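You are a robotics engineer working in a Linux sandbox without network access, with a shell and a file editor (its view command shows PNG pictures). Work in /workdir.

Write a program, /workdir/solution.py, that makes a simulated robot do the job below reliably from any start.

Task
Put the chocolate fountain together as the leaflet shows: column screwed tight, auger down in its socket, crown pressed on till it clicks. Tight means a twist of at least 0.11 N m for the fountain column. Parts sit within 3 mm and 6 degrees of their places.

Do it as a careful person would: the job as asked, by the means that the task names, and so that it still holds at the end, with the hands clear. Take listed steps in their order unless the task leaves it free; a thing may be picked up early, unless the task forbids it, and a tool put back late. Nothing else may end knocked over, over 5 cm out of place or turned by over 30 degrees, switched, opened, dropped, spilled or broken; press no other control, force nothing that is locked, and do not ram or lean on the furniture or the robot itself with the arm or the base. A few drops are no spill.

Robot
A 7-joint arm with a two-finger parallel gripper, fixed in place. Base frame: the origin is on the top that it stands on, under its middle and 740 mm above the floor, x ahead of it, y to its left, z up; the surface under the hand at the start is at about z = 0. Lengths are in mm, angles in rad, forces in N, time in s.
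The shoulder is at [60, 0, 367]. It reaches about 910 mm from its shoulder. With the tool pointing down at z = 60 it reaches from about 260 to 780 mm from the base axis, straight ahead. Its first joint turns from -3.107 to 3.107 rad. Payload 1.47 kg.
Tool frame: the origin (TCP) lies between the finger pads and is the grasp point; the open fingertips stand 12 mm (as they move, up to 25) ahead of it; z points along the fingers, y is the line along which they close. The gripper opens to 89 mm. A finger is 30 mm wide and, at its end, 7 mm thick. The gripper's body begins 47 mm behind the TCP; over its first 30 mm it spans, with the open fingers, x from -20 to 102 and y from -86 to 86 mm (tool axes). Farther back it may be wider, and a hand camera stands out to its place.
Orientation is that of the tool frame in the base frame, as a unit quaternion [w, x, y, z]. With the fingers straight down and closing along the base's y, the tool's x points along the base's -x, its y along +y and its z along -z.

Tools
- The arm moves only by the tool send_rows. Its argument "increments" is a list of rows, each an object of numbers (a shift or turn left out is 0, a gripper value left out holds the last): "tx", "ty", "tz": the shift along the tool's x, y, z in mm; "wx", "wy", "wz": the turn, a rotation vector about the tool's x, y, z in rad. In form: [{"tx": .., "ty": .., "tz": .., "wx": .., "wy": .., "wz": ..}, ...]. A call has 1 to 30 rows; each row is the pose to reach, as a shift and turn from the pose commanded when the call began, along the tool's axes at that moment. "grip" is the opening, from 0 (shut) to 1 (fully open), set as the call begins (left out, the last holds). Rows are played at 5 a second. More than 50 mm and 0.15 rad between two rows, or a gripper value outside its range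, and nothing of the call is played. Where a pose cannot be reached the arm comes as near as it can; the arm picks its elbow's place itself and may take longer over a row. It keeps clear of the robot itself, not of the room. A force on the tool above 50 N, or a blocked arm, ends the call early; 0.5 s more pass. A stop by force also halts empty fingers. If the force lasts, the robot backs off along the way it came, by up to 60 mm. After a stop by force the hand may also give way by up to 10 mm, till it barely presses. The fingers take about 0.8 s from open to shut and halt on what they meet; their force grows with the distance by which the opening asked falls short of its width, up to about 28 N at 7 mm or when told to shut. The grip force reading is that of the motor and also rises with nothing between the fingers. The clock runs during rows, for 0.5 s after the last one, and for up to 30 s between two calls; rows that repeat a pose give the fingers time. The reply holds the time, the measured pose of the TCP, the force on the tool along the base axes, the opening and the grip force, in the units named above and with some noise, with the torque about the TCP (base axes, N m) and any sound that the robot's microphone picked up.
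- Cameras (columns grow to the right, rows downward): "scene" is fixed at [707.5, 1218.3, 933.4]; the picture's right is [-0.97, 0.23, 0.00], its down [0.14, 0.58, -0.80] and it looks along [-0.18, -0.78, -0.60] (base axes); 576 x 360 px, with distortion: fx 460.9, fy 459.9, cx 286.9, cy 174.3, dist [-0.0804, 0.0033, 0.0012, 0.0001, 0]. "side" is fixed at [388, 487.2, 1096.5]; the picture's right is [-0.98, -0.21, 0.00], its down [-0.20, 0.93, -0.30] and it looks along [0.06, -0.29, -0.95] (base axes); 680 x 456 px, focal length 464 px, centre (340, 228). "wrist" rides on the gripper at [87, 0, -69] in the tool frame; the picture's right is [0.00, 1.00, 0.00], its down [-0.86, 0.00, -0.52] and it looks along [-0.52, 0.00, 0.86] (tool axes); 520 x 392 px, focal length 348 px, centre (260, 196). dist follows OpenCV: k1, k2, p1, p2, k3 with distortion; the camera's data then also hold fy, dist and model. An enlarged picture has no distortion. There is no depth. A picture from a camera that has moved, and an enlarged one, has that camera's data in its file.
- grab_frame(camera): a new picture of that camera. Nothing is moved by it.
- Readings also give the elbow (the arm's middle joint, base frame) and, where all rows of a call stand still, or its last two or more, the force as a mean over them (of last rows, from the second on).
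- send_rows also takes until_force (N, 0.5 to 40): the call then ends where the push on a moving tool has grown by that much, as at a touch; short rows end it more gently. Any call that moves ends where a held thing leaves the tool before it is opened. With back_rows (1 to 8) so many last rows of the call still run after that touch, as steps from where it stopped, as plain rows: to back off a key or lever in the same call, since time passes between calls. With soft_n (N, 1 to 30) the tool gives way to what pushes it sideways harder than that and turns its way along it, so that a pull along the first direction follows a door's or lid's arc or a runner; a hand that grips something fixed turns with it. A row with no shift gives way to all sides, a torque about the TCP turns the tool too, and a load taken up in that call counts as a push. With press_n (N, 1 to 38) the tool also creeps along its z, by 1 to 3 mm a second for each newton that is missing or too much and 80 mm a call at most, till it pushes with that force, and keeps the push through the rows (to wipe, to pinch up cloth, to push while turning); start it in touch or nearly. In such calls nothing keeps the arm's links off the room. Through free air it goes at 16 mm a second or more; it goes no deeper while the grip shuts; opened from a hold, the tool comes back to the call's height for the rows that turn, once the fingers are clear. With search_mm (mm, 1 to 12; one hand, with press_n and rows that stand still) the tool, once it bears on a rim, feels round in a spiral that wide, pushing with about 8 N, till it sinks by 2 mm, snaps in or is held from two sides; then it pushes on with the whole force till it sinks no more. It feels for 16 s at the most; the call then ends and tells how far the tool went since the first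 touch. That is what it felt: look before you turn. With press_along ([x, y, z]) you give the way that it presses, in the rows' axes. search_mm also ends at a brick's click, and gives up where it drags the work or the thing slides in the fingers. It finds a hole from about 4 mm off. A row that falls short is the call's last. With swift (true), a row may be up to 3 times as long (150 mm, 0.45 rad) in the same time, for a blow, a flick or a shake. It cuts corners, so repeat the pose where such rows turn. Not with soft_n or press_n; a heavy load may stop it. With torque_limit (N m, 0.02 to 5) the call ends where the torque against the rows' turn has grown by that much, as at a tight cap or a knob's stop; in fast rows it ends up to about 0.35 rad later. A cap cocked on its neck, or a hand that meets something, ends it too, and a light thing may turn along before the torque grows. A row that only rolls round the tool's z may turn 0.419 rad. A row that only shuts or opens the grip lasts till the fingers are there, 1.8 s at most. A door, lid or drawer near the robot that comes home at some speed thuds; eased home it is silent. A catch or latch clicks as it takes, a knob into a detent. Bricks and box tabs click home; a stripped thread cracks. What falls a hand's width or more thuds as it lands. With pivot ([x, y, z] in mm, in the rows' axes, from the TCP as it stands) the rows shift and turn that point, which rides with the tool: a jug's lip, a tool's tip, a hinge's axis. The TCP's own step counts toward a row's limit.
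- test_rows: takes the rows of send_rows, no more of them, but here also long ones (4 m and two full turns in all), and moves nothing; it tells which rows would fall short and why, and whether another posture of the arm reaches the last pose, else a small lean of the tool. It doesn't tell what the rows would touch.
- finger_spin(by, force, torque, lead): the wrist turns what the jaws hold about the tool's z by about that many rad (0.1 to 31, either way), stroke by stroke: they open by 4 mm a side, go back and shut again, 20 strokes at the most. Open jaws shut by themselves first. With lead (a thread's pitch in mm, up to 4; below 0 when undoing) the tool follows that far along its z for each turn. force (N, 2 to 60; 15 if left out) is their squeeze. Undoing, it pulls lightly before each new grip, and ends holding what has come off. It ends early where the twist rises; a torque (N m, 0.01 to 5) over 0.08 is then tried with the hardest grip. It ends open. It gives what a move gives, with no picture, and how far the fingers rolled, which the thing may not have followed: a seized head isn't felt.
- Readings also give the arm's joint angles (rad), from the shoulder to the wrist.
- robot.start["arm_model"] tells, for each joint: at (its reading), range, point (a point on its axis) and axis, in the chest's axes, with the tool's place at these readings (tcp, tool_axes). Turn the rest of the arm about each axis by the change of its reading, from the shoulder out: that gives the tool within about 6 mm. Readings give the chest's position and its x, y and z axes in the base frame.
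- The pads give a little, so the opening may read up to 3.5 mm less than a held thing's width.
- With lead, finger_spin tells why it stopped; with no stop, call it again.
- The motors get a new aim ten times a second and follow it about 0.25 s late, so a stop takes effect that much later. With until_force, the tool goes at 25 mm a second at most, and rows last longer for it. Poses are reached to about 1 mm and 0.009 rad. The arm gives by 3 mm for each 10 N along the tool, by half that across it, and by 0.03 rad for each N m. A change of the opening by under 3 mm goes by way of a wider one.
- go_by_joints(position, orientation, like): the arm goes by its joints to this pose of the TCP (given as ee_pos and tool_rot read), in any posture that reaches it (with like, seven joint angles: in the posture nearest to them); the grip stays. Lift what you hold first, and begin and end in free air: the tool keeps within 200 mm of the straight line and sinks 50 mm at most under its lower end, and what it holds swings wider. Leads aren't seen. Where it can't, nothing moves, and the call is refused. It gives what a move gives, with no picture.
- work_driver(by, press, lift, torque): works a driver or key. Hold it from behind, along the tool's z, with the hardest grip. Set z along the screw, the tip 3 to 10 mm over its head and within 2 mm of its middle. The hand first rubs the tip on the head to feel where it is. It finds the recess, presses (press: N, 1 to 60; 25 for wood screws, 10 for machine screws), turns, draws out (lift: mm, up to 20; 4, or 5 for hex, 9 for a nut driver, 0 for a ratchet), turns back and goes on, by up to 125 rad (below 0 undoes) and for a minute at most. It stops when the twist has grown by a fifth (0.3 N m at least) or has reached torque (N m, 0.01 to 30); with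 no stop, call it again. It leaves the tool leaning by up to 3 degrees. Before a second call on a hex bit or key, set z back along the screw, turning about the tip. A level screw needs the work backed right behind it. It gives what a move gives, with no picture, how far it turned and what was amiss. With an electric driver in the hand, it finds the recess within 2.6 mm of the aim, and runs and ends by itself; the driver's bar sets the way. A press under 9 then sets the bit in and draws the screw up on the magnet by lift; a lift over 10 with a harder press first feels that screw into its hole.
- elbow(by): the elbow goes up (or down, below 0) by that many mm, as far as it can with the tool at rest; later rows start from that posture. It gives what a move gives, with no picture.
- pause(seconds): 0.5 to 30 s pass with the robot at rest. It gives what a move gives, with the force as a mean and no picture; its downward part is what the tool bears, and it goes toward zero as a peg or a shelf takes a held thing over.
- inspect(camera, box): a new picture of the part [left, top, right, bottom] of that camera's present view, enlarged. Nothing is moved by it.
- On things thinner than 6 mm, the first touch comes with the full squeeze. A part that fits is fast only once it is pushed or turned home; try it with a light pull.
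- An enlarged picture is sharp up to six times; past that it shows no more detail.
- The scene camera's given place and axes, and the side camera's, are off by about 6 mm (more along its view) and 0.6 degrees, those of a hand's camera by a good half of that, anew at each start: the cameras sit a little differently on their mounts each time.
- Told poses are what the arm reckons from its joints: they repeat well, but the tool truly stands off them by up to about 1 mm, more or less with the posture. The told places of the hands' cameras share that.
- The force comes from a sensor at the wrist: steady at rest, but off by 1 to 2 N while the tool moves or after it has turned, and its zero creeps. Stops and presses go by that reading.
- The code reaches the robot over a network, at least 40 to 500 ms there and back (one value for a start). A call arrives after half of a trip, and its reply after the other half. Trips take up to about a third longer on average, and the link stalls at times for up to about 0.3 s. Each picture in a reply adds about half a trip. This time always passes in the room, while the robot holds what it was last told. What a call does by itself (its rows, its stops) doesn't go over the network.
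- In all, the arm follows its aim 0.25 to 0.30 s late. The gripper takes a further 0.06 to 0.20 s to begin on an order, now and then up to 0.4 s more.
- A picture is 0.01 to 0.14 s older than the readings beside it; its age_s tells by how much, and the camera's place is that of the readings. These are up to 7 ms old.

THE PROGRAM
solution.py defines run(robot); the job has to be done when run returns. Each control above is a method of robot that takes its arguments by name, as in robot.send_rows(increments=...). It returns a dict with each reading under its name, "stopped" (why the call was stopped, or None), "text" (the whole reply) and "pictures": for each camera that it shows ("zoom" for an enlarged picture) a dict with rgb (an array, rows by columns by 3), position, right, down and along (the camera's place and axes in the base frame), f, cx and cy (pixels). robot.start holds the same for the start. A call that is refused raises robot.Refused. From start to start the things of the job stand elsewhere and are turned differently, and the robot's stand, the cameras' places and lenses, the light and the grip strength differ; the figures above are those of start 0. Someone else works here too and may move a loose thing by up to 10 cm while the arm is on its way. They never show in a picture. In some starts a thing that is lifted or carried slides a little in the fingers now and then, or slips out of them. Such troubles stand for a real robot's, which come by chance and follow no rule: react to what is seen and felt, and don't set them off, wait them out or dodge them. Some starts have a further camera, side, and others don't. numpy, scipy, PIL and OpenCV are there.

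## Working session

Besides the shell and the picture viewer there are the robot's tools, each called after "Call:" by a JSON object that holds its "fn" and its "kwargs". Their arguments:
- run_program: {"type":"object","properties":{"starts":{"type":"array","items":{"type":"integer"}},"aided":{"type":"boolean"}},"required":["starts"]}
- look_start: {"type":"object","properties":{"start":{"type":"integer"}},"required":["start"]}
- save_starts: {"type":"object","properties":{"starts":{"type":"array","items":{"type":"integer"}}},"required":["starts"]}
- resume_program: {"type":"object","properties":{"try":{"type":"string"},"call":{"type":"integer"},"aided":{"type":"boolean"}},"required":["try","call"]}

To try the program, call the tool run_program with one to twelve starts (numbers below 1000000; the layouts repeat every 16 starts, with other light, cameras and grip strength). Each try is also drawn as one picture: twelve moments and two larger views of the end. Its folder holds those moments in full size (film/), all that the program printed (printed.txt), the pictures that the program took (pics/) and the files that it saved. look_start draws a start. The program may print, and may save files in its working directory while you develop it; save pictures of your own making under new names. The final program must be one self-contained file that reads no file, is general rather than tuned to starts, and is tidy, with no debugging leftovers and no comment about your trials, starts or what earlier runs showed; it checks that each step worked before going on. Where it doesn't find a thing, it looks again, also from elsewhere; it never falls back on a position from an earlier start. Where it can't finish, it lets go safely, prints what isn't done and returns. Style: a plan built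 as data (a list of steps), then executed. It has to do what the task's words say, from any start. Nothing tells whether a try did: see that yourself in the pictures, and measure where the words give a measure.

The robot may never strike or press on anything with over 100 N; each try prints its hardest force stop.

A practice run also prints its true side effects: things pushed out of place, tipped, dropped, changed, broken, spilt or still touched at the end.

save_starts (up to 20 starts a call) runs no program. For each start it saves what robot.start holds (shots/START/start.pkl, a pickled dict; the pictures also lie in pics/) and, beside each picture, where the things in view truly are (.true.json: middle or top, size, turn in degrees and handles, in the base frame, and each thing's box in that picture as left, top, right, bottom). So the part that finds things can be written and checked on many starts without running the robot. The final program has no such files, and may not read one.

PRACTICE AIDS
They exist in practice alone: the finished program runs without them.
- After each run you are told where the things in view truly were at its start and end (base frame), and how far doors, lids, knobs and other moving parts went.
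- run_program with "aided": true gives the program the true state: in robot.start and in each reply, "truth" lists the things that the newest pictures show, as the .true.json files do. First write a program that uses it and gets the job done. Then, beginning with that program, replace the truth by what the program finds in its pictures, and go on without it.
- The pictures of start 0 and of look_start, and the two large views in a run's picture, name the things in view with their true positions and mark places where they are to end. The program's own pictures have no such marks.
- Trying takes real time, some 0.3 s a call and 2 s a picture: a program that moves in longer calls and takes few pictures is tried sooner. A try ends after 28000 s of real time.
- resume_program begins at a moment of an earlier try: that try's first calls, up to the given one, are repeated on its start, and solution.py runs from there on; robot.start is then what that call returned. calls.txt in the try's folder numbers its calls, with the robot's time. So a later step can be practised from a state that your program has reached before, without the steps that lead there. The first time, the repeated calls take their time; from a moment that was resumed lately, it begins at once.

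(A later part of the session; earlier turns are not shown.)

```bash
cd /workdir && wc -l src/*.py && cat src/50_job.py
```

```text
  102 src/00_head.py
  240 src/10_shapes.py
  236 src/20_vision.py
  135 src/25_search.py
  391 src/30_arm.py
  294 src/40_eyes.py
  405 src/50_job.py
   42 src/60_plan.py
 1845 total
# ---------------------------------------------------------------- handling the parts

STAND_OFF, LIFT, CARRYING_HEIGHT = 70.0, 45.0, 70.0
CREEP = dict(step=1.5, until_force=4)
GUARDED = dict(step=5, until_force=5)
LIFTING = dict(step=5, until_force=12)
THREAD_PITCH, TIGHTENING = 3.0, 0.25


def tool_poses(T, grip, count=24):
    """The tool's poses for that grip on a part at pose T, all round the part's axis."""
    return [T @ pose(turn=spin * Z) @ grip.tool for spin in around(count)]


def grip_balls(grip):
    return np.r_[finger_balls(grip.width), finger_balls(grip.opening), palm_balls(grip.opening)]


def backed(tool, far=STAND_OFF):
    return tool @ pose(-far * Z)


def least_cost(routes, default):
    return routes[0].cost if routes else default


def out_of_line(name, T):
    """By how much a six-sided part at pose T in its seat's frame is turned from where it should be."""
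    return ((bearing_of(T[:3, 0]) + np.pi / 6) % (np.pi / 3) - np.pi / 6) * bool(SHAPES[name].spin_period)


def leaning(name, tool, tilt):
    """The pose of the part at rest at the origin, tilted by so many degrees as to raise the tool that holds it."""
    shape = SHAPES[name]
    T = pose(turn=np.radians(tilt) * unit(np.cross(tool[:3, 2], -Z) + 1e-3 * tool[:3, 1]))
    return resting(shape, shifted(T, -shape.middle(T)), 0)


def least_tilt(name, grip):
    """The least tilt at which the part can be let go on the bench with that grip."""
    balls = np.r_[grip_balls(grip), [WRIST_BALL]]
    for tilt in PARTS[name].rights + PARTS[name].fallen:
        if np.all(carry(leaning(name, grip.tool, tilt) @ grip.tool, balls[:, :3])[:, 2] > balls[:, 3] + 2):
            return tilt
    return 180


class Job:
    """The steps of the plan. Each checks its result, and may be begun anew after a Trouble."""

    def __init__(self, robot):
        self.arm = Arm(robot)
        self.eyes = Eyes(self.arm)

    @property
    def room(self):
        return self.arm.room

    def hover(self, name):
        """How far above its seat the part is clear of the fountain."""
        return self.room.shapes['base'].height + 25 - PARTS[name].seat

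    def threaded(self, name, T):
        """Whether the part at pose T is on the fountain, at whatever height."""
        p = local(self.room.seat(name), T[:3, 3])
        return norm(p[:2]) < 10 and p[2] < self.hover(name) - 15 and T[2, 2] > 0.8

    def seat_routes(self, name, grip, margin=1.5):
        """Routes from above that bring the part to its seat; a six-sided one in line with the base."""
        seat = self.room.seat(name)
        paths = [[shifted(T, rise * seat[:3, 2]) for rise in np.linspace(self.hover(name), 0, 4)] + [backed(T)]
                 for T in tool_poses(seat, grip, 6 if SHAPES[name].spin_period else 24)]
        return self.arm.routes(paths, grip_balls(grip), margin, skip=(name,))

    def pick_routes(self, name, T, cramped=False):
        """Ways to take the part at pose T, as grips and tool poses, and their routes.

        Grips with which the part can be put on come first, then those with which it can be set upright.
        cramped: the fingers open no more than they must, and more ways are tried.
        """
        ways, routes, keyed = [], [], name == 'guide' or (name == 'auger' and T[2, 2] > 0.9)
        for grip in PARTS[name].grips:
            grip = grip._replace(opening=grip.width + 8) if cramped else grip
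            tools = tool_poses(T, grip, 96 if cramped else 12 if keyed else 24)
            paths = [[backed(G, share * STAND_OFF) for share in (1, 0.5, 0.2, 0)]
                     + [shifted(G, share * LIFT * Z) for share in (0.5, 1)] for G in tools]
            found = self.arm.routes(paths, grip_balls(grip), 2, grip.cost, skip=(name,))
            if found:
                onward = least_cost(self.seat_routes(name, grip), 10 + least_tilt(name, grip) / 20)
                routes += [Route(cost + onward, len(ways) + index, joints) for cost, index, joints in found]
            ways += [(grip, G) for G in tools]
        return ways, sorted(routes, key=lambda route: route.cost)

    def pick(self, name):
        arm, room = self.arm, self.room
        roomy, cramped = (self.pick_routes(name, room.parts[name], tight) for tight in (False, True))
        ways, routes = cramped if least_cost(cramped[1], 99) + 6 < least_cost(roomy[1], 99) else roomy
        arm.grip, tool = ways[arm.travel(routes)]
        tool = self.follow(name, tool, 8)
        self.approach(name, tool)
        try:
            arm.settle(self.follow(name, tool, 4), 0.4)
            arm.set_gap(0, 4)
            if not -4.5 < arm.gap - arm.grip.width < 3:
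                raise Trouble(f'the fingers closed to {arm.gap:.0f} mm, not on the {arm.grip.width} mm of the {name}')
        except Trouble:
            self.release()
            raise
        arm.held, arm.in_hand, arm.clicked = name, inv(arm.tcp) @ room.parts.pop(name), False
        if name == 'auger' and norm(arm.part[:3, 3] - room.parts['holder'][:3, 3]) < 10:
            room.parts['holder'] = pose(arm.part[:3, 3])
        if not self.threaded(name, arm.part) and not arm.line(shifted(arm.tcp, LIFT * Z), **LIFTING):
            raise Trouble(f'lifting the {name} was stopped: {arm.reading["stopped"]}')

    def follow(self, name, tool, span):
        """Looks at the part again, and moves the tool pose along with what has changed."""
        before = self.room.parts[name]
        score, T = self.eyes.spot(name, before, (0, 4), span)
        if score < SURE or norm(T[:3, 3] - before[:3, 3]) > 4 * span:
            raise Trouble(f'the {name} is no longer where it was seen')
        unspun = frame(T[:3, 3], T[:3, 2], before[:3, 0])
        self.room.parts[name] = T if name == 'guide' else unspun
        tool, balls = unspun @ inv(before) @ tool, grip_balls(self.arm.grip)
        if np.any(self.room.distance(carry(tool, balls[:, :3]), (name,)) < balls[:, 3] - 2):
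            raise Trouble(f'the {name} has to be approached another way')
        return tool

    def approach(self, name, tool):
        self.arm.set_gap(self.arm.grip.opening)
        self.arm.settle(backed(tool), 0.6)
        if not self.arm.line(tool, **GUARDED):
            self.arm.line(backed(tool), step=10)
            raise Trouble(f'the fingers met something on their way to the {name}')

    def release(self):
        """Opens the fingers and draws them back."""
        arm = self.arm
        if arm.held:
            self.room.parts[arm.held], arm.held = arm.part, None
        arm.set_gap(arm.grip.opening, 3)
        arm.line(backed(arm.tcp), **GUARDED)

    def note_loss(self):
        """If the fingers have closed on nothing, or on the fountain, counts the part as having fallen straight down."""
        arm, name = self.arm, self.arm.held
        if not name:
            return
        T, seat = arm.part, self.room.seat(name)
        over_fountain = norm(local(seat, T[:3, 3])[:2]) < 15
        if arm.gap < 0.15 * arm.grip.width or (over_fountain and name != 'column' and arm.gap < arm.grip.width - 5.5):
            fallen = resting(SHAPES[name], T, self.room.ground(T[:3, 3]))
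            arm.held, self.room.parts[name] = None, seat if over_fountain else fallen
            arm.set_gap(arm.grip.opening)
            raise Trouble(f'the {name} slipped out of the fingers')

    def check_hold(self):
        """Looks at the held part. Deep in its fit it is mostly hidden, and can only have slid along its axis."""
        arm, before = self.arm, self.arm.in_hand
        deep = self.threaded(arm.held, arm.part) and self.above_seat() < PARTS[arm.held].entry - 50
        seen = self.eyes.check_hand()
        self.note_loss()
        if deep:
            arm.in_hand = before @ pose(local(before, arm.in_hand[:3, 3]) * Z)
        elif not seen:
            raise BadHold(f'the {arm.held} does not show where it should be held')

    def above_seat(self):
        return local(self.room.seat(self.arm.held), self.arm.part[:3, 3])[2]

    def over_seat(self, rise):
        """The tool pose that holds the part in line with the fountain, that far above its seat."""
        name, seat = self.arm.held, self.room.seat(self.arm.held)
        T = frame(on_axis(seat, rise), seat[:3, 2], self.arm.part[:3, 0])
        return T @ pose(turn=-out_of_line(name, inv(seat) @ T) * Z) @ inv(self.arm.in_hand)

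    def onward_routes(self):
        """The routes to the seat for the part just as it is held."""
        return self.seat_routes(self.arm.held, self.arm.grip._replace(tool=inv(self.arm.in_hand)), -0.5)

    def aim(self):
        """Looks at the fountain and the held part, and brings them into line."""
        if not self.eyes.check_fountain():
            raise BadHold('the fountain is no longer where it was seen')
        self.check_hold()
        self.arm.settle(self.over_seat(self.above_seat()))

    def lower(self, name, feel):
        """Creeps down till the part touches; if that is too soon, feels round by so many mm for the way on."""
        arm, part = self.arm, PARTS[name]
        stages = [rise for rise in (part.entry + 4, part.entry + 1, part.proud - 5) if rise < self.above_seat() - 1]
        touched = not all(arm.line(self.over_seat(rise), **CREEP) for rise in stages)
        self.note_loss()
        if feel and self.above_seat() > part.proud + 2.5:
            down = -self.room.parts['base'][:3, 2] @ arm.tcp[:3, :3]
            arm.call('send_rows', increments=[{'tz': 0.0}] * 3, press_n=5, press_along=down.tolist(), search_mm=feel)
            if name == 'guide':
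                arm.line(self.over_seat(self.above_seat() + 0.5), **CREEP)
        return touched and self.above_seat() < part.proud + 2.5

    def bring_over(self, name):
        """Carries the held part low to a clear spot beside the fountain, and only there up and over it."""
        arm, shape = self.arm, SHAPES[name]
        routes = self.onward_routes()
        if not routes:
            raise BadHold(f'the {name} has to be put down and gripped anew')
        above = arm.model.tcp(routes[0].joints)[0]
        foot = carry(above, arm.in_hand[:3, 3])
        spots, costs = self.free_spots(max(shape.radius, 45), foot)
        paths = [[shifted(above, spot + height * Z - foot) for height in np.linspace(CARRYING_HEIGHT, foot[2], 4)]
                 for spot in spots]
        with suppress(NoWay):
            arm.travel(arm.routes(paths, arm.hand_balls(), 25, costs))
        arm.rise(self.hover(name) + 30 - self.above_seat())
        arm.travel(routes)

    def thread(self, name):
        """Lowers the held part along the fountain's axis till it rests; a loose tier may slide down the last bit."""
        arm, entry = self.arm, PARTS[name].entry
        if self.above_seat() > entry + 12:
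            self.aim()
            if not self.onward_routes():
                raise BadHold(f'the {name} has shifted too far in the fingers')
            arm.line(self.over_seat(entry + 8), **GUARDED)
        for spin, feel in ((0, 0), (0, 3), (0.52, 3), (-0.26, 3), (-0.52, 5)):
            self.note_loss()
            if feel or arm.reading['stopped']:
                arm.line(self.over_seat(self.above_seat() + 8), **LIFTING)
            if name == 'auger':
                arm.in_hand = arm.in_hand @ pose(turn=spin * Z)
            self.aim()
            if (feel and 'tier' in name and not self.onward_routes()) or self.lower(name, feel):
                return
        raise BadHold(f'the {name} stays {self.above_seat():.0f} mm above its seat')

    def put_on(self, name):
        arm = self.arm
        if not self.threaded(name, arm.part):
            self.bring_over(name)
        try:
            self.thread(name)
        except Trouble:
            self.note_loss()
            up = (self.hover(name) - self.above_seat()) * self.room.parts['base'][:3, 2]
            if not arm.line(shifted(arm.tcp, up), **LIFTING) and self.threaded(name, arm.part):
                self.release()
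            raise
        self.release()

    def free_spots(self, reach, near):
        """Level spots on the bench with room for a thing of that reach, and how unhandy each is."""
        room = self.room
        spots = room.spots(40)
        b = np.abs(local(room.board, spots)[:, :2])
        free = np.minimum(room.distance(spots + 20 * Z, ground=False), room.distance(spots + 90 * Z, ground=False))
        from_hand, from_near = (norm(spots[:, :2] - point[:2], axis=1) for point in (self.arm.tcp[:3, 3], near))
        from_edge = (TABLE_HALF - b).min(1)
        costs = (2 * (np.abs((b - BOARD_HALF).max(1)) < reach + 10) + 100 / np.clip(free, 1, 120)
                 + 300 / from_edge + np.abs(norm(spots, axis=1) - 500) / 300 + from_hand / 500 + from_near / 400)
        usable = np.flatnonzero((free > reach + 15) & (from_edge > 100))
        best = usable[np.argsort(costs[usable])][:40]
        return spots[best], costs[best]

    def resting_places(self, name):
        """Groups of poses in which the held part may be left, with their costs, the better groups first."""
        room = self.room
        spots, costs = self.free_spots(SHAPES[name].reach, room.board[:3, 3])
        for tilt in PARTS[name].rights + PARTS[name].fallen:
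            T = leaning(name, inv(self.arm.in_hand), tilt)
            places = [pose(spot + room.ground(spot) * Z, spin * Z) @ T for spot, spin in product(spots, around(12))]
            yield places, np.repeat(costs, 12), tilt in PARTS[name].fallen
        if name == 'auger':
            yield [room.parts['holder'] @ pose(turn=spin * Z) for spin in around(12)], 0.0, False

    def set_down(self):
        """Puts the held part on a free spot from which it can be taken up better: upright, if the grip allows."""
        arm, name = self.arm, self.arm.held
        for places, costs, fallen in self.resting_places(name):
            tools = [place @ inv(arm.in_hand) for place in places]
            paths = [[shifted(G, STAND_OFF * Z), G, backed(G)] for G in tools]
            routes = arm.routes(paths, grip_balls(arm.grip), 1.5, costs)[:25]
            if fallen:
                routes.sort(key=lambda way: way.cost + least_cost(self.pick_routes(name, places[way.index])[1], 99))
            with suppress(NoWay):
                tool = tools[arm.travel(routes)]
                self.note_loss()
                if arm.line(shifted(tool, 10 * Z), **GUARDED):
                    arm.line(shifted(tool, -8 * Z), **CREEP)
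                self.release()
                T = self.room.parts[name]
                T = T if fallen else pose(SHAPES[name].middle(T))
                self.room.parts[name] = resting(SHAPES[name], T, self.room.ground(T[:3, 3]))
                return
        raise Trouble(f'there is no place to put the {name} down')

    def misfit(self, name, proud):
        """What is wrong with how the part sits in its seat, where it may stand proud by so much; or None."""
        T = inv(self.room.seat(name)) @ self.room.parts[name]
        beside, above, askew = norm(SHAPES[name].middle(T)[:2]), T[2, 3], degrees_between(T[:3, 2], Z)
        if name == 'guide':
            askew = np.hypot(askew, np.degrees(out_of_line(name, T)))
        if beside > 2.6 or not -2 < above < proud + 2 or askew > 4:
            return f'the {name} is {above:.1f} mm above and {beside:.1f} mm beside its seat, {askew:.0f} degrees askew'
        return None

    def verify(self, name, proud=0.0):
        fault = self.misfit(name, proud) if self.eyes.measure(name) else f'the {name} does not show in its seat'
        if fault:
            raise Trouble(fault)
        if not proud:
            self.room.build(name)

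    def survey(self):
        self.eyes.survey()

    def fetch(self, name):
        """Finds the part and takes it up, unless it turns out to be in its seat."""
        room = self.room
        if name in room.parts and self.threaded(name, room.parts[name]) and self.eyes.measure(name):
            if not self.misfit(name, PARTS[name].proud):
                return
        else:
            if SHAPES[name].spin_period:
                self.eyes.read_name_plate()
            self.eyes.find(name)
            if name == 'auger':
                self.eyes.read_flight_end()
        self.pick(name)

    def place(self, name):
        """Fetches the part and puts it on the fountain."""
        try:
            if not self.arm.held:
                self.fetch(name)
            if self.arm.held:
                self.check_hold()
                self.put_on(name)
        except Trouble as trouble:
            self.note_loss()
            if self.arm.held and isinstance(trouble, (BadHold, NoWay)):
                self.set_down()
                self.eyes.find('base')
            raise
        self.verify(name, PARTS[name].proud)

    def reach_over(self, name, grip):
        """Brings the fingers down along the fountain's axis to the part that stands on it."""
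        arm, room = self.arm, self.room
        rise = local(room.seat(name), room.parts[name][:3, 3])[2]
        room.parts[name] = room.seat(name) @ pose(rise * Z)
        arm.grip, tools = grip, tool_poses(room.parts[name], grip)
        tool = tools[arm.travel(arm.routes([[backed(G), G] for G in tools], grip_balls(grip), 2, skip=(name,)))]
        try:
            tool = shifted(tool, self.follow(name, tool, 8)[:3, 3] - tool[:3, 3])
        except Trouble:
            self.eyes.find('base')
            raise
        self.approach(name, tool)
        arm.settle(tool)

    def screw(self, name):
        """Turns the column onto its thread till it is tight."""
        self.reach_over(name, PARTS[name].grips[0])
        before = self.arm.tcp[2, 3]
        stop = self.arm.call('finger_spin', by=20, force=15, lead=THREAD_PITCH, torque=TIGHTENING)['stopped']
        self.room.parts[name] = shifted(self.room.parts[name], (self.arm.tcp[2, 3] - before) * Z)
        self.release()
        if 'torque asked for' not in str(stop):
            raise Trouble(f'the twist did not rise to {TIGHTENING} N m: {stop}')
        self.verify(name)

    def press(self, name):
        """Presses on the crown's rim with the fingertips till it clicks, unless it has clicked already."""
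        arm = self.arm
        if not arm.clicked:
            self.reach_over(name, across((0, 15, SHAPES[name].height + 5, 44, 0))[0]._replace(opening=44))
            above = arm.tcp
            for force in (7, 14, 25):
                if not arm.clicked:
                    arm.line(backed(above, -8 - force / 3), step=1, until_force=force)
                    arm.line(above, step=5)
            self.release()
        if not arm.clicked and not self.holds_fast(name):
            raise Trouble(f'the {name} has not clicked home')
        self.verify(name)

    def holds_fast(self, name):
        """Tries the part on the fountain with a light pull."""
        arm = self.arm
        self.reach_over(name, PARTS[name].grips[0])
        arm.set_gap(0, 4)
        seated = arm.tcp
        fast = not arm.line(backed(seated, 4), step=0.5, until_force=3)
        arm.line(seated, step=0.5)
        self.release()
        return fast

    def withdraw(self):
        """Leaves the hand empty and well above the work."""
        if self.room is not None:
            self.note_loss()
            if self.arm.held:
                self.set_down()
            self.eyes.face(carry(self.room.board, SWEEP_SPOTS[-1]), 570, 0)
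```

```bash
cd /workdir && cat src/60_plan.py src/00_head.py && cat dev/build.sh dev/x_log.py
```

```text
# ---------------------------------------------------------------- the plan

Step = namedtuple('Step', 'words action arguments')

PLAN = [
    Step('find the parts', Job.survey, ()),
    Step('set the column on the base', Job.place, ('column',)),
    Step('screw the column tight', Job.screw, ('column',)),
    Step('lower the auger into its socket', Job.place, ('auger',)),
    Step('put on the large tier', Job.place, ('large tier',)),
    Step('put on the medium tier', Job.place, ('medium tier',)),
    Step('put on the small tier', Job.place, ('small tier',)),
    Step('set the crown on the column', Job.place, ('crown',)),
    Step('press the crown till it clicks', Job.press, ('crown',)),
    Step('put on the auger guide', Job.place, ('guide',)),
    Step('take the hand away', Job.withdraw, ()),
]
ATTEMPTS, MOST_KNOCKS = 10, 2


def carried_out(job, step):
    """Tries the step till it works. Later attempts vary the viewpoints and grips."""
    for attempt in range(ATTEMPTS):
        job.arm.variety = min(attempt, 2)
        try:
            step.action(job, *step.arguments)
            return True
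        except Trouble as trouble:
            print(f'Trying to {step.words}: {trouble}.')
        if job.arm.knocks >= MOST_KNOCKS:
            break
    return False


def run(robot):
    job = Job(robot)
    for number, step in enumerate(PLAN):
        if not carried_out(job, step):
            carried_out(job, PLAN[-1])
            print('Not done:', '; '.join(left.words for left in PLAN[number:-1]) or step.words)
            return
    print('The fountain is put together.')
"""Puts the chocolate fountain together in the leaflet's order.

The parts are found by matching the edges of their shapes to the hand camera's pictures.
The job is the list PLAN at the end of the file. Lengths are in mm, angles in rad unless
named as degrees, and a pose is a 4 x 4 matrix in the robot's base frame.
"""
from collections import namedtuple
from contextlib import suppress
from functools import cache
from itertools import permutations, product

import cv2
import numpy as np
from numpy.lib.stride_tricks import sliding_window_view
from numpy.linalg import inv, norm
from scipy.ndimage import grey_closing
from scipy.optimize import least_squares
from scipy.spatial.transform import Rotation

X, Y, Z = np.eye(3)


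class Trouble(Exception):
    """A step did not go as meant."""


class BadHold(Trouble):
    """The held part had better be put down."""


class NoWay(Trouble):
    """The arm cannot get there."""


# ---------------------------------------------------------------- geometry

def unit(v):
    return v / (norm(v, axis=-1, keepdims=True) + 1e-12)


def pose(shift=(0, 0, 0), turn=(0, 0, 0)):
    T = np.eye(4)
    T[:3, :3] = cv2.Rodrigues(np.array(turn, float))[0]
    T[:3, 3] = shift
    return T


def frame(origin, z, x=None):
    """The pose at origin with that z axis, and its x axis as near to x as may be."""
    z = unit(np.asarray(z, float))
    if x is None:
        x = X if abs(z[0]) < 0.9 else Y
    y = unit(np.cross(z, x))
    T = np.eye(4)
    T[:3] = np.c_[np.cross(y, z), y, z, origin]
    return T


def carry(T, points):
    return np.asarray(points, float) @ T[:3, :3].T + T[:3, 3]


def local(T, points):
    return (np.asarray(points, float) - T[:3, 3]) @ T[:3, :3]


def on_axis(T, height):
    return T[:3, 3] + height * T[:3, 2]


def shifted(T, shift):
    return pose(shift) @ T


def turned(T, turn, about):
    return pose(about, turn) @ pose(-np.asarray(about)) @ T


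def turn_of(T):
    return Rotation.from_matrix(T[..., :3, :3]).as_rotvec()


def heading(angle):
    return np.array([np.cos(angle), np.sin(angle), 0.0])


def bearing_of(v):
    return np.arctan2(v[1], v[0])


def degrees_between(a, b):
    return float(np.degrees(np.arccos(np.clip(unit(a) @ unit(b), -1, 1))))


def corners(xs, ys, zs):
    return np.array(list(product(xs, ys, zs)), float)


def around(count):
    return np.arange(count) * 2 * np.pi / count


#!/bin/bash
cd /workdir; cat src/[0-8]*.py "$@" > solution.py


# ---- dev logging
import pickle,time,os,traceback
np.set_printoptions(suppress=True,linewidth=200,precision=1)
_L=open('log.txt','w');_S={'n':0,'arm':None,'view':None}
def _log(*a):
    print('%6.1f'%_S['arm'].reading['time_s'],*a,file=_L,flush=True)
def _desc(T,sh=None): return f"{(sh.middle(T) if sh else T[:3,3])} ax{(np.degrees(T[:2,2]))} t{degrees_between(T[:3,2],Z):.1f} yaw{np.degrees(bearing_of(T[:3,0])):.0f}"
def _wrap(cls,name,after=None,before=None):
    f=getattr(cls,name)
    def g(self,*a,**k):
        b=before(self,*a,**k) if before else None
        try: r=f(self,*a,**k)
        except Trouble as e:
            if not getattr(e,'seen',0): e.seen=1;_log('!!',name,e)
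            raise
        if after: after(self,r,b,*a,**k)
        return r
    setattr(cls,name,g)
def _call(self,r,b,c,**k):
    _S['arm']=self;_S['calls']=_S.get('calls',0)+1
    extra=[l for l in r['text'].split('\n') if l and ':' not in l and c not in('inspect','grab_frame')]
    if c=='go_by_joints' and np.abs(self.joints-k['like']).max()>0.35: _log('  joints off',(self.joints-k['like']).round(2).tolist())
    if r.get('stopped') or r.get('heard') or extra or 'search_mm' in k: _log('  call',_S['calls'],c,str(r.get('stopped')).replace('the force on the tool changed by as much as was asked','TOUCH').split('; the comm')[0],r.get('heard'),extra,r.get('ee_pos'),'F',r.get('wrist_force'),'M',r.get('moment'),'gap',r.get('finger_gap'),r.get('fingers rolled',''))
_wrap(Arm,'call',_call)
def _snap(self,v,b,points=None):
    _S['n']+=1;os.makedirs('d',exist_ok=True);room=self.room;arm=self.arm
    _S.setdefault('all',[]).append(dict(jpg=cv2.imencode('.png',v.rgb)[1],camera=v.camera.copy(),f=v.f,centre=v.centre,free=np.packbits(v.free),tcp=arm.tcp,gap=arm.gap,q=arm.joints,held=arm.held,grip=arm.grip and tuple(arm.grip),in_hand=arm.in_hand,parts=dict(room.parts),built=list(room.built),board=room.board,leaflet=room.leaflet,mount=self.mount,call=_S['calls']))
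    d=_S['all'][-1];d['size']=v.size;del d['jpg']
    pickle.dump(_S['all'],open('snaps.pkl','wb'))
_wrap(Eyes,'snap',_snap)
_m=match
def match(*a,**k):
    s=_m(*a,**k);_S.setdefault('sc',[]).append(round(float(s.score),2));return s
_r=refine
def refine(*a,**k):
    s=_r(*a,**k);_S['rs']=round(float(s.score),2);_S['mx']=max(_S.get('mx',0),_S['rs']);return s
_se=search
def search(views,name,tilts,*a):
    t=time.process_time();r=_se(views,name,tilts,*a);_log(' search',name,tilts,len(views),[(round(float(s.score),2),SHAPES[name].middle(s.pose).round()) for s in r[:2]],'%.0fs'%(time.process_time()-t));return r
_wrap(Eyes,'spot',lambda s,r,b,n,T,*a,**k:_log(f' spot#{_S["n"]}',n,'%.2f'%r.score,_desc(r.pose,SHAPES[n]),'d',SHAPES[n].middle(r.pose)-SHAPES[n].middle(T)))
_wrap(Eyes,'calibrate',lambda s,r,b,*a:_log(' calib',_S['sc'][-6:],s.mount[:3,3]-CAMERA_MOUNT[:3,3],_desc(s.room.parts['base'])))
_wrap(Eyes,'check_hand',lambda s,r,b:_log(f' hand#{_S["n"]}',r,_S['mx'],'d',s.arm.in_hand[:3,3]-b[:3,3],np.degrees(turn_of(s.arm.in_hand@inv(b))),'y%.1f'%s.arm.in_hand[1,3],'gap',s.arm.gap),lambda s:(_S.update(mx=0),s.arm.in_hand)[1])
_wrap(Eyes,'check_fountain',lambda s,r,b:_log(f' fount#{_S["n"]}',r,_S['rs'],'d',s.room.parts['base'][:3,3]-b[:3,3]),lambda s:s.room.parts['base'])
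_wrap(Eyes,'measure',lambda s,r,b,n,*a,**k:_log(f' measure#{_S["n"]}',n,r,_S['sc'][-4:],_S['rs'],_desc(pose(-SHAPES[n].height/2*Z)@inv(s.room.seat(n))@s.room.parts[n],SHAPES[n]),'base',_desc(s.room.parts['base'])))
_wrap(Eyes,'read_name_plate',lambda s,r,b:_log(f' plate#{_S["n"]}',_desc(s.room.parts['base'])))
_wrap(Eyes,'read_flight_end',lambda s,r,b:_log(f' flight#{_S["n"]}',_S['sc'][-1],_desc(s.room.parts['auger'])))
_wrap(Job,'pick',lambda s,r,b,n:_log(' picked',n,r,'lean %.0f'%np.degrees(np.arctan2(-s.arm.in_hand[0,2],-s.arm.in_hand[2,2])),'gap',s.arm.gap))
_wrap(Job,'lower',lambda s,r,b,*a:_log(' lower',a,r,'%.1f'%s.above_seat()))
_wrap(Job,'set_down',lambda s,r,n:_log(' set_down',n,_desc(s.room.parts[n],SHAPES[n])),lambda s:s.arm.held)
_co=carried_out
def carried_out(job,step):
    _S['arm']=job.arm;_log('==',step.words,'call',_S.get('calls',0))
    try: return _co(job,step)
    except Exception: _log(traceback.format_exc());raise
```

```bash
cd /workdir && cat src/30_arm.py
```

```text
# ---------------------------------------------------------------- the arm and the room

FULL_GAP = 89.0
WRIST_BALL = (0, 0, -250, 75)
STAND = (-125, -133, -50), (143, 218, 102)


def fingers_shape(gap):
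    """The edges of the fingertips that the hand camera sees against the room, in the tool frame."""
    tip, y = tip_reach(gap) - 0.5, gap / 2 + 0.4
    one = np.array([[(-12, y, tip), (12, y, tip)], [(-15.5, y, tip - 4), (-15.5, y, tip - 28)],
                    [(15.5, y + 6.7, tip - 3), (15.5, y + 6.7, tip - 15)], [(14.5, y + 1, tip), (14.5, y + 5.7, tip)]])
    return drawing(np.r_[one, one * [1, -1, 1]], 30, 2)


def finger_balls(gap):
    tip, y = tip_reach(gap), gap / 2
    one = [(x, y + 3.2, tip - back, 3.2) for x in (-12.5, -4, 4, 12.5) for back in (3.5, 14, 30)]
    one += [(x, y + 7, tip - back, 5) for x in (-4, 4) for back in (15, 30)]
    return np.r_[one, np.array(one) * [1, -1, 1, 1]]


def palm_balls(gap):
    """Balls (x, y, z, radius) that fill the hand behind its fingers, camera included."""
    tip, y = tip_reach(gap), gap / 2
    one = [(-6, y + 10, tip - 48, 8), (6, y + 10, tip - 48, 8), (0, y + 26, tip - 62, 11),
           (0, 40 + 0.8 * y, -45 - y / 2, 12), (0, 20, -88, 30), (0, 10, -125, 35), (-45, 5, -93, 15),
           (-45, 5, -110, 15), (93, 8, -82, 17), (62, 3, -103, 11)]
    one += [(x, side, -60, 14) for x in (-10, 10) for side in (6, 21, 36)] + [(24, 4, -52, 6), (24, 14, -52, 6)]
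    return np.r_[one, np.array(one) * [1, -1, 1, 1]]


def part_balls(shape, T):
    outline = np.concatenate([np.linspace(a, b, int(norm(b - a) / 20) + 1, endpoint=False)
                              for a, b in zip(shape.hull, shape.hull[1:])] + [shape.hull[-1:]])
    points = carry(T, [r * heading(angle) + h * Z for r, h in outline for angle in around(6 + int(r / 6))])
    return np.c_[points, np.full(len(points), 2.0)]


def box_distance(points, low, high):
    beyond = np.maximum(low - points, points - high)
    return norm(np.maximum(beyond, 0), axis=-1) + np.minimum(beyond.max(-1), 0)


class Room:
    """What the arm has to keep clear of. The bench and its shelf are laid out from the red board."""

    def __init__(self, board):
        self.board = board
        self.leaflet = None
        self.shapes, self.parts, self.built = dict(SHAPES), {}, ['base']
        self.unknown_below = 280.0

    def ground(self, points):
        return BOARD_TOP * np.all(np.abs(local(self.board, points)[..., :2]) < BOARD_HALF, axis=-1)

    def others(self, *names):
        return [(self.shapes[name], T) for name, T in self.parts.items() if name not in names]

    def seat(self, name):
        return self.parts['base'] @ pose(PARTS[name].seat * Z)

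    def build(self, name):
        """Counts the part as one with the base from now on."""
        self.parts.pop(name, None)
        self.built.append(name)
        self.shapes['base'] = assembled(self.built)

    def taken(self, point, name):
        """Whether that point is off the bench, or something other than the named part stands there."""
        if np.any(np.abs(local(self.board, point)[:2]) > TABLE_HALF) or self.leaflet_distance(point) < 0:
            return True
        return any(shape.distance(T, point) < 3 or norm(shape.middle(T) - point) < 30
                   for shape, T in self.others(name, 'holder'))

    def spots(self, cell):
        """A grid over the bare bench within the arm's reach."""
        grid = carry(self.board, corners(*[np.arange(cell / 2 - half, half, cell) for half in TABLE_HALF], [0]))
        free = np.minimum(box_distance(grid + 20 * Z, *STAND), self.leaflet_distance(grid + 30 * Z))
        return grid[(free > -20) & (norm(grid, axis=1) < 1000)]

    def leaflet_distance(self, points, open_sides=False):
        """The leaflet's stand is a wedge, of which only the sheet, the foot and a narrower prop are solid."""
        if self.leaflet is None:
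            return np.full(np.shape(points)[:-1], np.inf)
        p = local(self.leaflet, points)
        box = box_distance(p, (-LEAFLET_HALF_WIDTH, 0, 0), (LEAFLET_HALF_WIDTH, LEAFLET_DEPTH, LEAFLET_HEIGHT))
        sheet = p @ unit(np.array([0, -LEAFLET_HEIGHT, LEAFLET_LEAN]))
        hollow = np.min([-sheet - 6, p[..., 2] - 4, np.abs(p[..., 0]) - LEAFLET_PROP], axis=0)
        return np.max([box, sheet, hollow] if open_sides else [box, sheet], axis=0) - 2

    def distance(self, points, skip=(), ground=True):
        b = local(self.board, points)
        board = box_distance(b, (*-BOARD_HALF, 0), (*BOARD_HALF, BOARD_TOP))
        shelf = np.hypot(np.maximum(170 - b[..., 1], 0), np.maximum(515 - b[..., 2], 0))
        posts = np.hypot(np.abs(b[..., 0]) - 585, b[..., 1] - 385) - 40
        stand = box_distance(points, *STAND)
        pole = norm(points[..., :2] - (-85, 160), axis=-1) - 30
        gaps = [450 - b[..., 1], shelf, posts, stand, pole, self.leaflet_distance(points, open_sides=True)]
        if ground:
            gaps += [points[..., 2] - self.unknown_below, board]
        gaps = np.min(gaps, axis=0)
        low = points[..., 2] < 400
        for shape, T in self.others(*skip):
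            gaps[low] = np.minimum(gaps[low], shape.distance(T, points[low]))
        return gaps


class Kinematics:
    """The arm's model; every method takes many postures at once."""

    ROLLS = [0, 2, 4, 6]

    def __init__(self, start):
        model, chest = start['arm_model'], np.array(start['chest position'])
        self.at, self.limits = np.array(model['at']), np.array(model['range']).T
        self.points, self.axes = chest + model['point'], unit(np.array(model['axis']))
        self.tool = frame(chest + model['tcp'], self.axes[6], model['tool_axes'][0])
        self.cross = np.array([np.cross(np.eye(3), axis) for axis in self.axes])
        p, a = self.points, self.axes
        balls = [(2, p[1] + share * (p[2] - p[1]), 72) for share in (0.35, 0.7)] + [(2, p[3], 85)]
        balls += [(4, p[4] - back * a[4], 62) for back in (300, 230, 160)]
        balls += [(4, p[4] - back * a[4] + side * a[5], 52) for back, side in ((140, -50), (70, -62), (0, -50), (0, 5))]
        balls += [(5, p[6] - back * a[6], 42) for back in (15, 55, 95)]
        self.ball_links, self.ball_centres, self.ball_radii = map(np.array, zip(*balls))

    def links(self, q):
        change = (np.atleast_2d(q) - self.at)[..., None, None]
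        T = np.zeros((len(change), 7, 4, 4))
        T[..., :3, :3] = np.eye(3) + np.sin(change) * self.cross + (1 - np.cos(change)) * (self.cross @ self.cross)
        T[..., :3, 3] = self.points - (T[..., :3, :3] @ self.points[..., None])[..., 0]
        T[..., 3, 3] = 1
        for joint in range(1, 7):
            T[:, joint] = T[:, joint - 1] @ T[:, joint]
        return T

    def tcp(self, q):
        return self.links(q)[:, 6] @ self.tool

    def seeds(self, targets):
        """Plain elbow-up postures that face the targets."""
        wrist = targets[:, :3, 3] - 250 * targets[:, :3, 2] - self.points[0]
        q = np.tile([0.0, 0.2, 0, 1.9, 0, 1.0, 0], (len(targets), 1))
        q[:, 0] = np.arctan2(wrist[:, 1], wrist[:, 0])
        R = self.tcp(q)[:, :3, :3].transpose(0, 2, 1) @ targets[:, :3, :3]
        q[:, 6] = np.arctan2(R[:, 1, 0] - R[:, 0, 1], R[:, 0, 0] + R[:, 1, 1])
        return q

    def solve(self, targets, q=None):
        """Postures for the targets, and which of them arrive. Given postures are carried on from."""
        fresh = q is None
        q = self.seeds(targets) if fresh else np.array(q)
        rounds = 30 if fresh else 9
        low, high = self.limits
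        for i in range(rounds):
            links = self.links(q)
            tcp = links[:, 6] @ self.tool
            miss = np.c_[(targets[:, :3, 3] - tcp[:, :3, 3]) / 300, turn_of(targets @ inv(tcp))]
            axes = (links[..., :3, :3] @ self.axes[..., None])[..., 0]
            points = (links[..., :3, :3] @ self.points[..., None])[..., 0] + links[..., :3, 3]
            Jt = np.concatenate([np.cross(axes, tcp[:, None, :3, 3] - points) / 300, axes], 2)
            J = Jt.transpose(0, 2, 1)
            wish = np.zeros_like(q)
            if fresh and i < rounds - 5:
                wish = 0.8 * (np.clip(q, low + 0.5, high - 0.5) - q) - q * [0, 0, 0.12, 0, 0.04, 0, 0]
            rest = miss[..., None] - J @ wish[..., None]
            step = wish + (Jt @ np.linalg.solve(J @ Jt + 2e-3 * np.eye(6), rest))[..., 0]
            q += step / np.maximum(1, np.abs(step).max(1, keepdims=True) / 0.4)
            if fresh:
                q[:, self.ROLLS] = (q[:, self.ROLLS] + np.pi) % (2 * np.pi) - np.pi
        nimble = np.linalg.eigvalsh(J @ Jt)[:, 0] > 0.07 ** 2
        return q, nimble & (norm(miss, axis=1) < 4e-3) & self.within_limits(q)

    def within_limits(self, q):
        return np.all((q > self.limits[0] + 0.06) & (q < self.limits[1] - 0.06), axis=1)

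    def strain(self, q):
        """How awkward the postures are."""
        low, high = self.limits
        return (2 * np.abs(np.clip(q, low + 0.5, high - 0.5) - q).sum(1) + 0.3 * np.abs(q[:, 2])
                + 0.2 * np.abs(q[:, 4]) + 2 * np.maximum(1.0 - q[:, 3], 0))

    def clearance(self, q, room, hand, skip=()):
        """The least gap between the room and the arm with the balls hand at its tool."""
        links = self.links(q)
        own, tcp = links[:, self.ball_links], links[:, 6] @ self.tool
        arm = (own[..., :3, :3] @ self.ball_centres[..., None])[..., 0] + own[..., :3, 3]
        tool = hand[:, :3] @ tcp[:, :3, :3].transpose(0, 2, 1) + tcp[:, None, :3, 3]
        centres, radii = np.concatenate([arm, tool], 1), np.r_[self.ball_radii + 8, hand[:, 3]]
        gaps = (room.distance(centres, skip) - radii).min(1)
        outer, outer_radii = centres[:, 6:], radii[6:]
        trunk = norm(outer - np.clip(outer, self.points[0] - 300 * Z, self.points[0]), axis=2) - 85
        upper_arm = (norm(outer[:, :, None] - arm[:, None, :2], axis=3)).min(2) - 60
        return np.minimum(gaps, (np.minimum(trunk, upper_arm) - outer_radii).min(1))


Route = namedtuple('Route', 'cost index joints')


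class Arm:
    """Moves the robot, and keeps its latest readings and what it holds."""

    def __init__(self, robot):
        self.robot, self.reading = robot, robot.start
        self.model = Kinematics(robot.start)
        self.room = None
        self.held, self.grip, self.in_hand = None, None, None
        self.clicked, self.knocks = False, 0
        self.chance, self.variety = np.random.default_rng(0), 0

    def call(self, control, **arguments):
        try:
            reply = getattr(self.robot, control)(**arguments)
        except self.robot.Refused as refusal:
            raise Trouble(f'{control} was refused: {refusal}') from None
        if 'ee_pos' in reply:
            self.reading = reply
        self.clicked |= any(sound in str(reply.get('heard')) for sound in ('snap', 'click'))
        self.knocks += any(cause in str(reply.get('stopped')) for cause in ('passed its limit', 'blocked'))
        return reply

    @property
    def tcp(self):
        w, x, y, z = self.reading['tool_rot']
        return pose(self.reading['ee_pos'], Rotation.from_quat([x, y, z, w]).as_rotvec())

    @property
    def part(self):
        """The pose of the held part."""
        return self.tcp @ self.in_hand

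    @property
    def joints(self):
        return np.array(self.reading['joint angles'])

    @property
    def gap(self):
        return self.reading['finger_gap']

    def hand_balls(self):
        balls = [finger_balls(self.gap), palm_balls(self.gap)]
        if self.held:
            balls.append(part_balls(SHAPES[self.held], self.in_hand))
        return np.concatenate(balls)

    def set_gap(self, gap, rows=2):
        return self.call('send_rows', increments=[{'tz': 0.0}] * rows, grip=float(np.clip(gap / FULL_GAP, 0, 1)))

    def line(self, target, step=20.0, **options):
        """Goes straight to the pose. Tells whether the move ran to its end."""
        change = inv(self.tcp) @ target
        shift, turn = change[:3, 3], turn_of(change)
        count = int(max(norm(shift) / step, norm(turn) / 0.08)) + 1
        if count > 30:
            return all(self.line(T, step, **options) for T in (self.tcp @ pose(shift / 2, turn / 2), target))
        rows = [dict(zip(('tx', 'ty', 'tz', 'wx', 'wy', 'wz'), (np.r_[shift, turn] * (i + 1) / count).tolist()))
                for i in range(count)]
        return not self.call('send_rows', increments=rows, **options)['stopped']

    def settle(self, target, within=0.25):
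        """Goes to a pose in free air and takes out what is left over."""
        for _ in range(3):
            change = inv(self.tcp) @ target
            if norm(change[:3, 3]) < within and norm(turn_of(change)) < within / 80:
                break
            if not self.line(target):
                raise Trouble(f'the arm was stopped: {self.reading["stopped"]}')

    def routes(self, paths, hand, margin, costs=0.0, skip=(), here=False):
        """Ranks those paths (rows of tool poses) that the arm can follow with margin to spare.

        here: the arm keeps its present posture, else it may take up any at a path's beginning.
        """
        paths = np.asarray(paths)
        if not len(paths):
            return []
        index = np.arange(len(paths))
        first, ok = self.model.solve(paths[:, 0], np.tile(self.joints, (len(paths), 1)) if here else None)
        q, gaps, strain = first, np.zeros(paths.shape[:2]), np.zeros(len(paths))
        for key in range(paths.shape[1]):
            if key:
                q, ok = self.model.solve(paths[index, key], q)
            if ok.any():
                index, q = index[ok], q[ok]
                gaps[index, key] = self.model.clearance(q, self.room, hand, skip)
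                strain[index] = np.maximum(strain[index], self.model.strain(q))
                ok = gaps[index, key] > margin
            if not ok.any():
                return []
            index, q = index[ok], q[ok]
        tightness = 5 / np.clip(gaps - margin + 4, 4, 40)
        costs = costs + strain + tightness.max(1) + tightness.mean(1) + 0.04 * np.abs(first - self.joints).max(1)
        costs += self.variety * self.chance.random(len(paths))
        return [Route(costs[i], i, first[i]) for i in index[np.argsort(costs[index])]]

    def back_out(self):
        """If the arm is close to something, goes straight to where it has more room."""
        hand, tcp = self.hand_balls(), self.tcp
        now = self.model.clearance(self.joints, self.room, hand)[0]
        if now > 20:
            return
        front = -self.room.board[:3, 1]
        ways = unit(np.array([Z, -tcp[:3, 2], front, front + 0.4 * Z, Z - unit(tcp[:3, 3] * [1, 1, 0])]))
        q, open_way, gaps = np.tile(self.joints, (len(ways), 1)), np.ones(len(ways), bool), now
        best = now + 3, None
        for far in np.arange(15, 200, 15):
            targets = np.array([shifted(tcp, far * way) for way in ways])
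            q, ok = self.model.solve(targets, q)
            before, gaps = gaps, self.model.clearance(q, self.room, hand)
            open_way &= ok & (gaps > np.minimum(np.maximum(now, before) - 2, 10))
            worth = np.where(open_way, np.minimum(gaps, 35) - 0.03 * far, -np.inf)
            if worth.max() > best[0]:
                best = worth.max(), targets[worth.argmax()]
        if best[1] is not None:
            self.line(best[1], step=10)

    def rise(self, far):
        """Goes straight up by that much, or as far as there is room."""
        hand, q, top = self.hand_balls(), self.joints[None], None
        margin = min(self.model.clearance(q, self.room, hand)[0] - 3, 30)
        for up in np.arange(20, far, 20):
            T = shifted(self.tcp, up * Z)
            q, ok = self.model.solve(T[None], q)
            if not ok[0] or self.model.clearance(q, self.room, hand)[0] < margin:
                break
            top = T
        if top is not None and not self.line(top):
            raise Trouble(f'the arm was stopped: {self.reading["stopped"]}')

    def way_to(self, goal):
        """Postures that lead to the goal through free air, by up to two stops, or None. A load goes a short way."""
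        ends, hand = np.array([self.joints, goal]), self.hand_balls()
        poses, end_gaps = self.model.tcp(ends), self.model.clearance(ends, self.room, hand)

        def fit(q):
            tcp = self.model.tcp(q)
            from_ends = norm(tcp[:, None, :3, 3] - poses[:, :3, 3], axis=2)
            needed = np.minimum(25, (end_gaps - 3 + 0.15 * np.maximum(from_ends - 50, 0)).min(1))
            good = self.model.within_limits(q) & (self.model.clearance(q, self.room, hand) > needed)
            if self.held:
                tilts, end_tilts = (np.arccos(np.clip((T @ self.in_hand)[:, 2, 2], -1, 1)) for T in (tcp, poses))
                good &= tilts < end_tilts.max() + 0.6
            return good

        @cache
        def free(a, b):
            return fit(np.linspace(nodes[a], nodes[b], int(np.abs(nodes[a] - nodes[b]).max() / 0.035) + 4)[1:]).all()

        shifts = [up * Z - forward * self.room.board[:3, 1] for up, forward in product((50, 130, 240), (0, 120))]
        raised = np.array([shifted(T, shift) for T in poses for shift in shifts])
        stops = self.model.solve(raised, np.repeat(ends, len(shifts), axis=0))[0]
        scatter = self.chance.normal([0, -0.2, 0, 0, 0, 0, 0], [0.3, 0.35, 0.15, 0.35, 0.3, 0.35, 0.4], (900, 7))
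        share, spread = self.chance.random((2, 900, 1))
        stops = np.r_[stops, ends[0] + share * (ends[1] - ends[0]) + (0.2 + spread) * scatter]
        nodes = np.r_[ends, stops[fit(stops)][:110]]
        length = np.abs((nodes[:, None] - nodes) * [1, 1.5, 1, 1, 0.6, 0.6, 0.4]).max(2) + 0.3
        if self.held:
            places = self.model.tcp(nodes)[:, :3, 3]
            length += norm((places[:, None] - places) / [200, 200, 100], axis=2)
        chains = [(0, *stops, 1) for count in range(3) for stops in permutations(range(2, len(nodes)), count)]
        for chain in sorted(chains, key=lambda chain: length[chain[:-1], chain[1:]].sum()):
            if free(*chain[-2:]) and all(map(free, chain, chain[1:])):
                return nodes[list(chain[1:])]
        return None

    def travel(self, routes):
        """Goes to the beginning of the best route to which there is a way, and gives its index."""
        self.back_out()
        for route in routes[:8]:
            way = self.way_to(route.joints)
            if way is not None and all(self.swing(q) for q in way):
                return route.index
        raise NoWay('there is no free way for the arm')

    def swing(self, goal):
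        """Goes by the joints, in pieces short enough for the arm to take the direct way."""
        q = np.linspace(self.joints, goal, 13)
        poses = self.model.tcp(q)
        p = poses[:, :3, 3]
        if norm(p - np.linspace(p[0], p[-1], 13), axis=1).max() > 130 or p[:, 2].min() < min(p[0, 2], p[-1, 2]) - 30:
            return self.swing(q[6]) and self.swing(goal)
        x, y, z, w = Rotation.from_matrix(poses[-1, :3, :3]).as_quat().tolist()
        try:
            reply = self.call('go_by_joints', position=p[-1].tolist(), orientation=[w, x, y, z], like=goal.tolist())
        except Trouble:
            return np.abs(goal - q[0]).max() > 0.4 and self.swing(q[6]) and self.swing(goal)
        if reply['stopped']:
            raise Trouble(f'the arm was stopped: {reply["stopped"]}')
        return True
```

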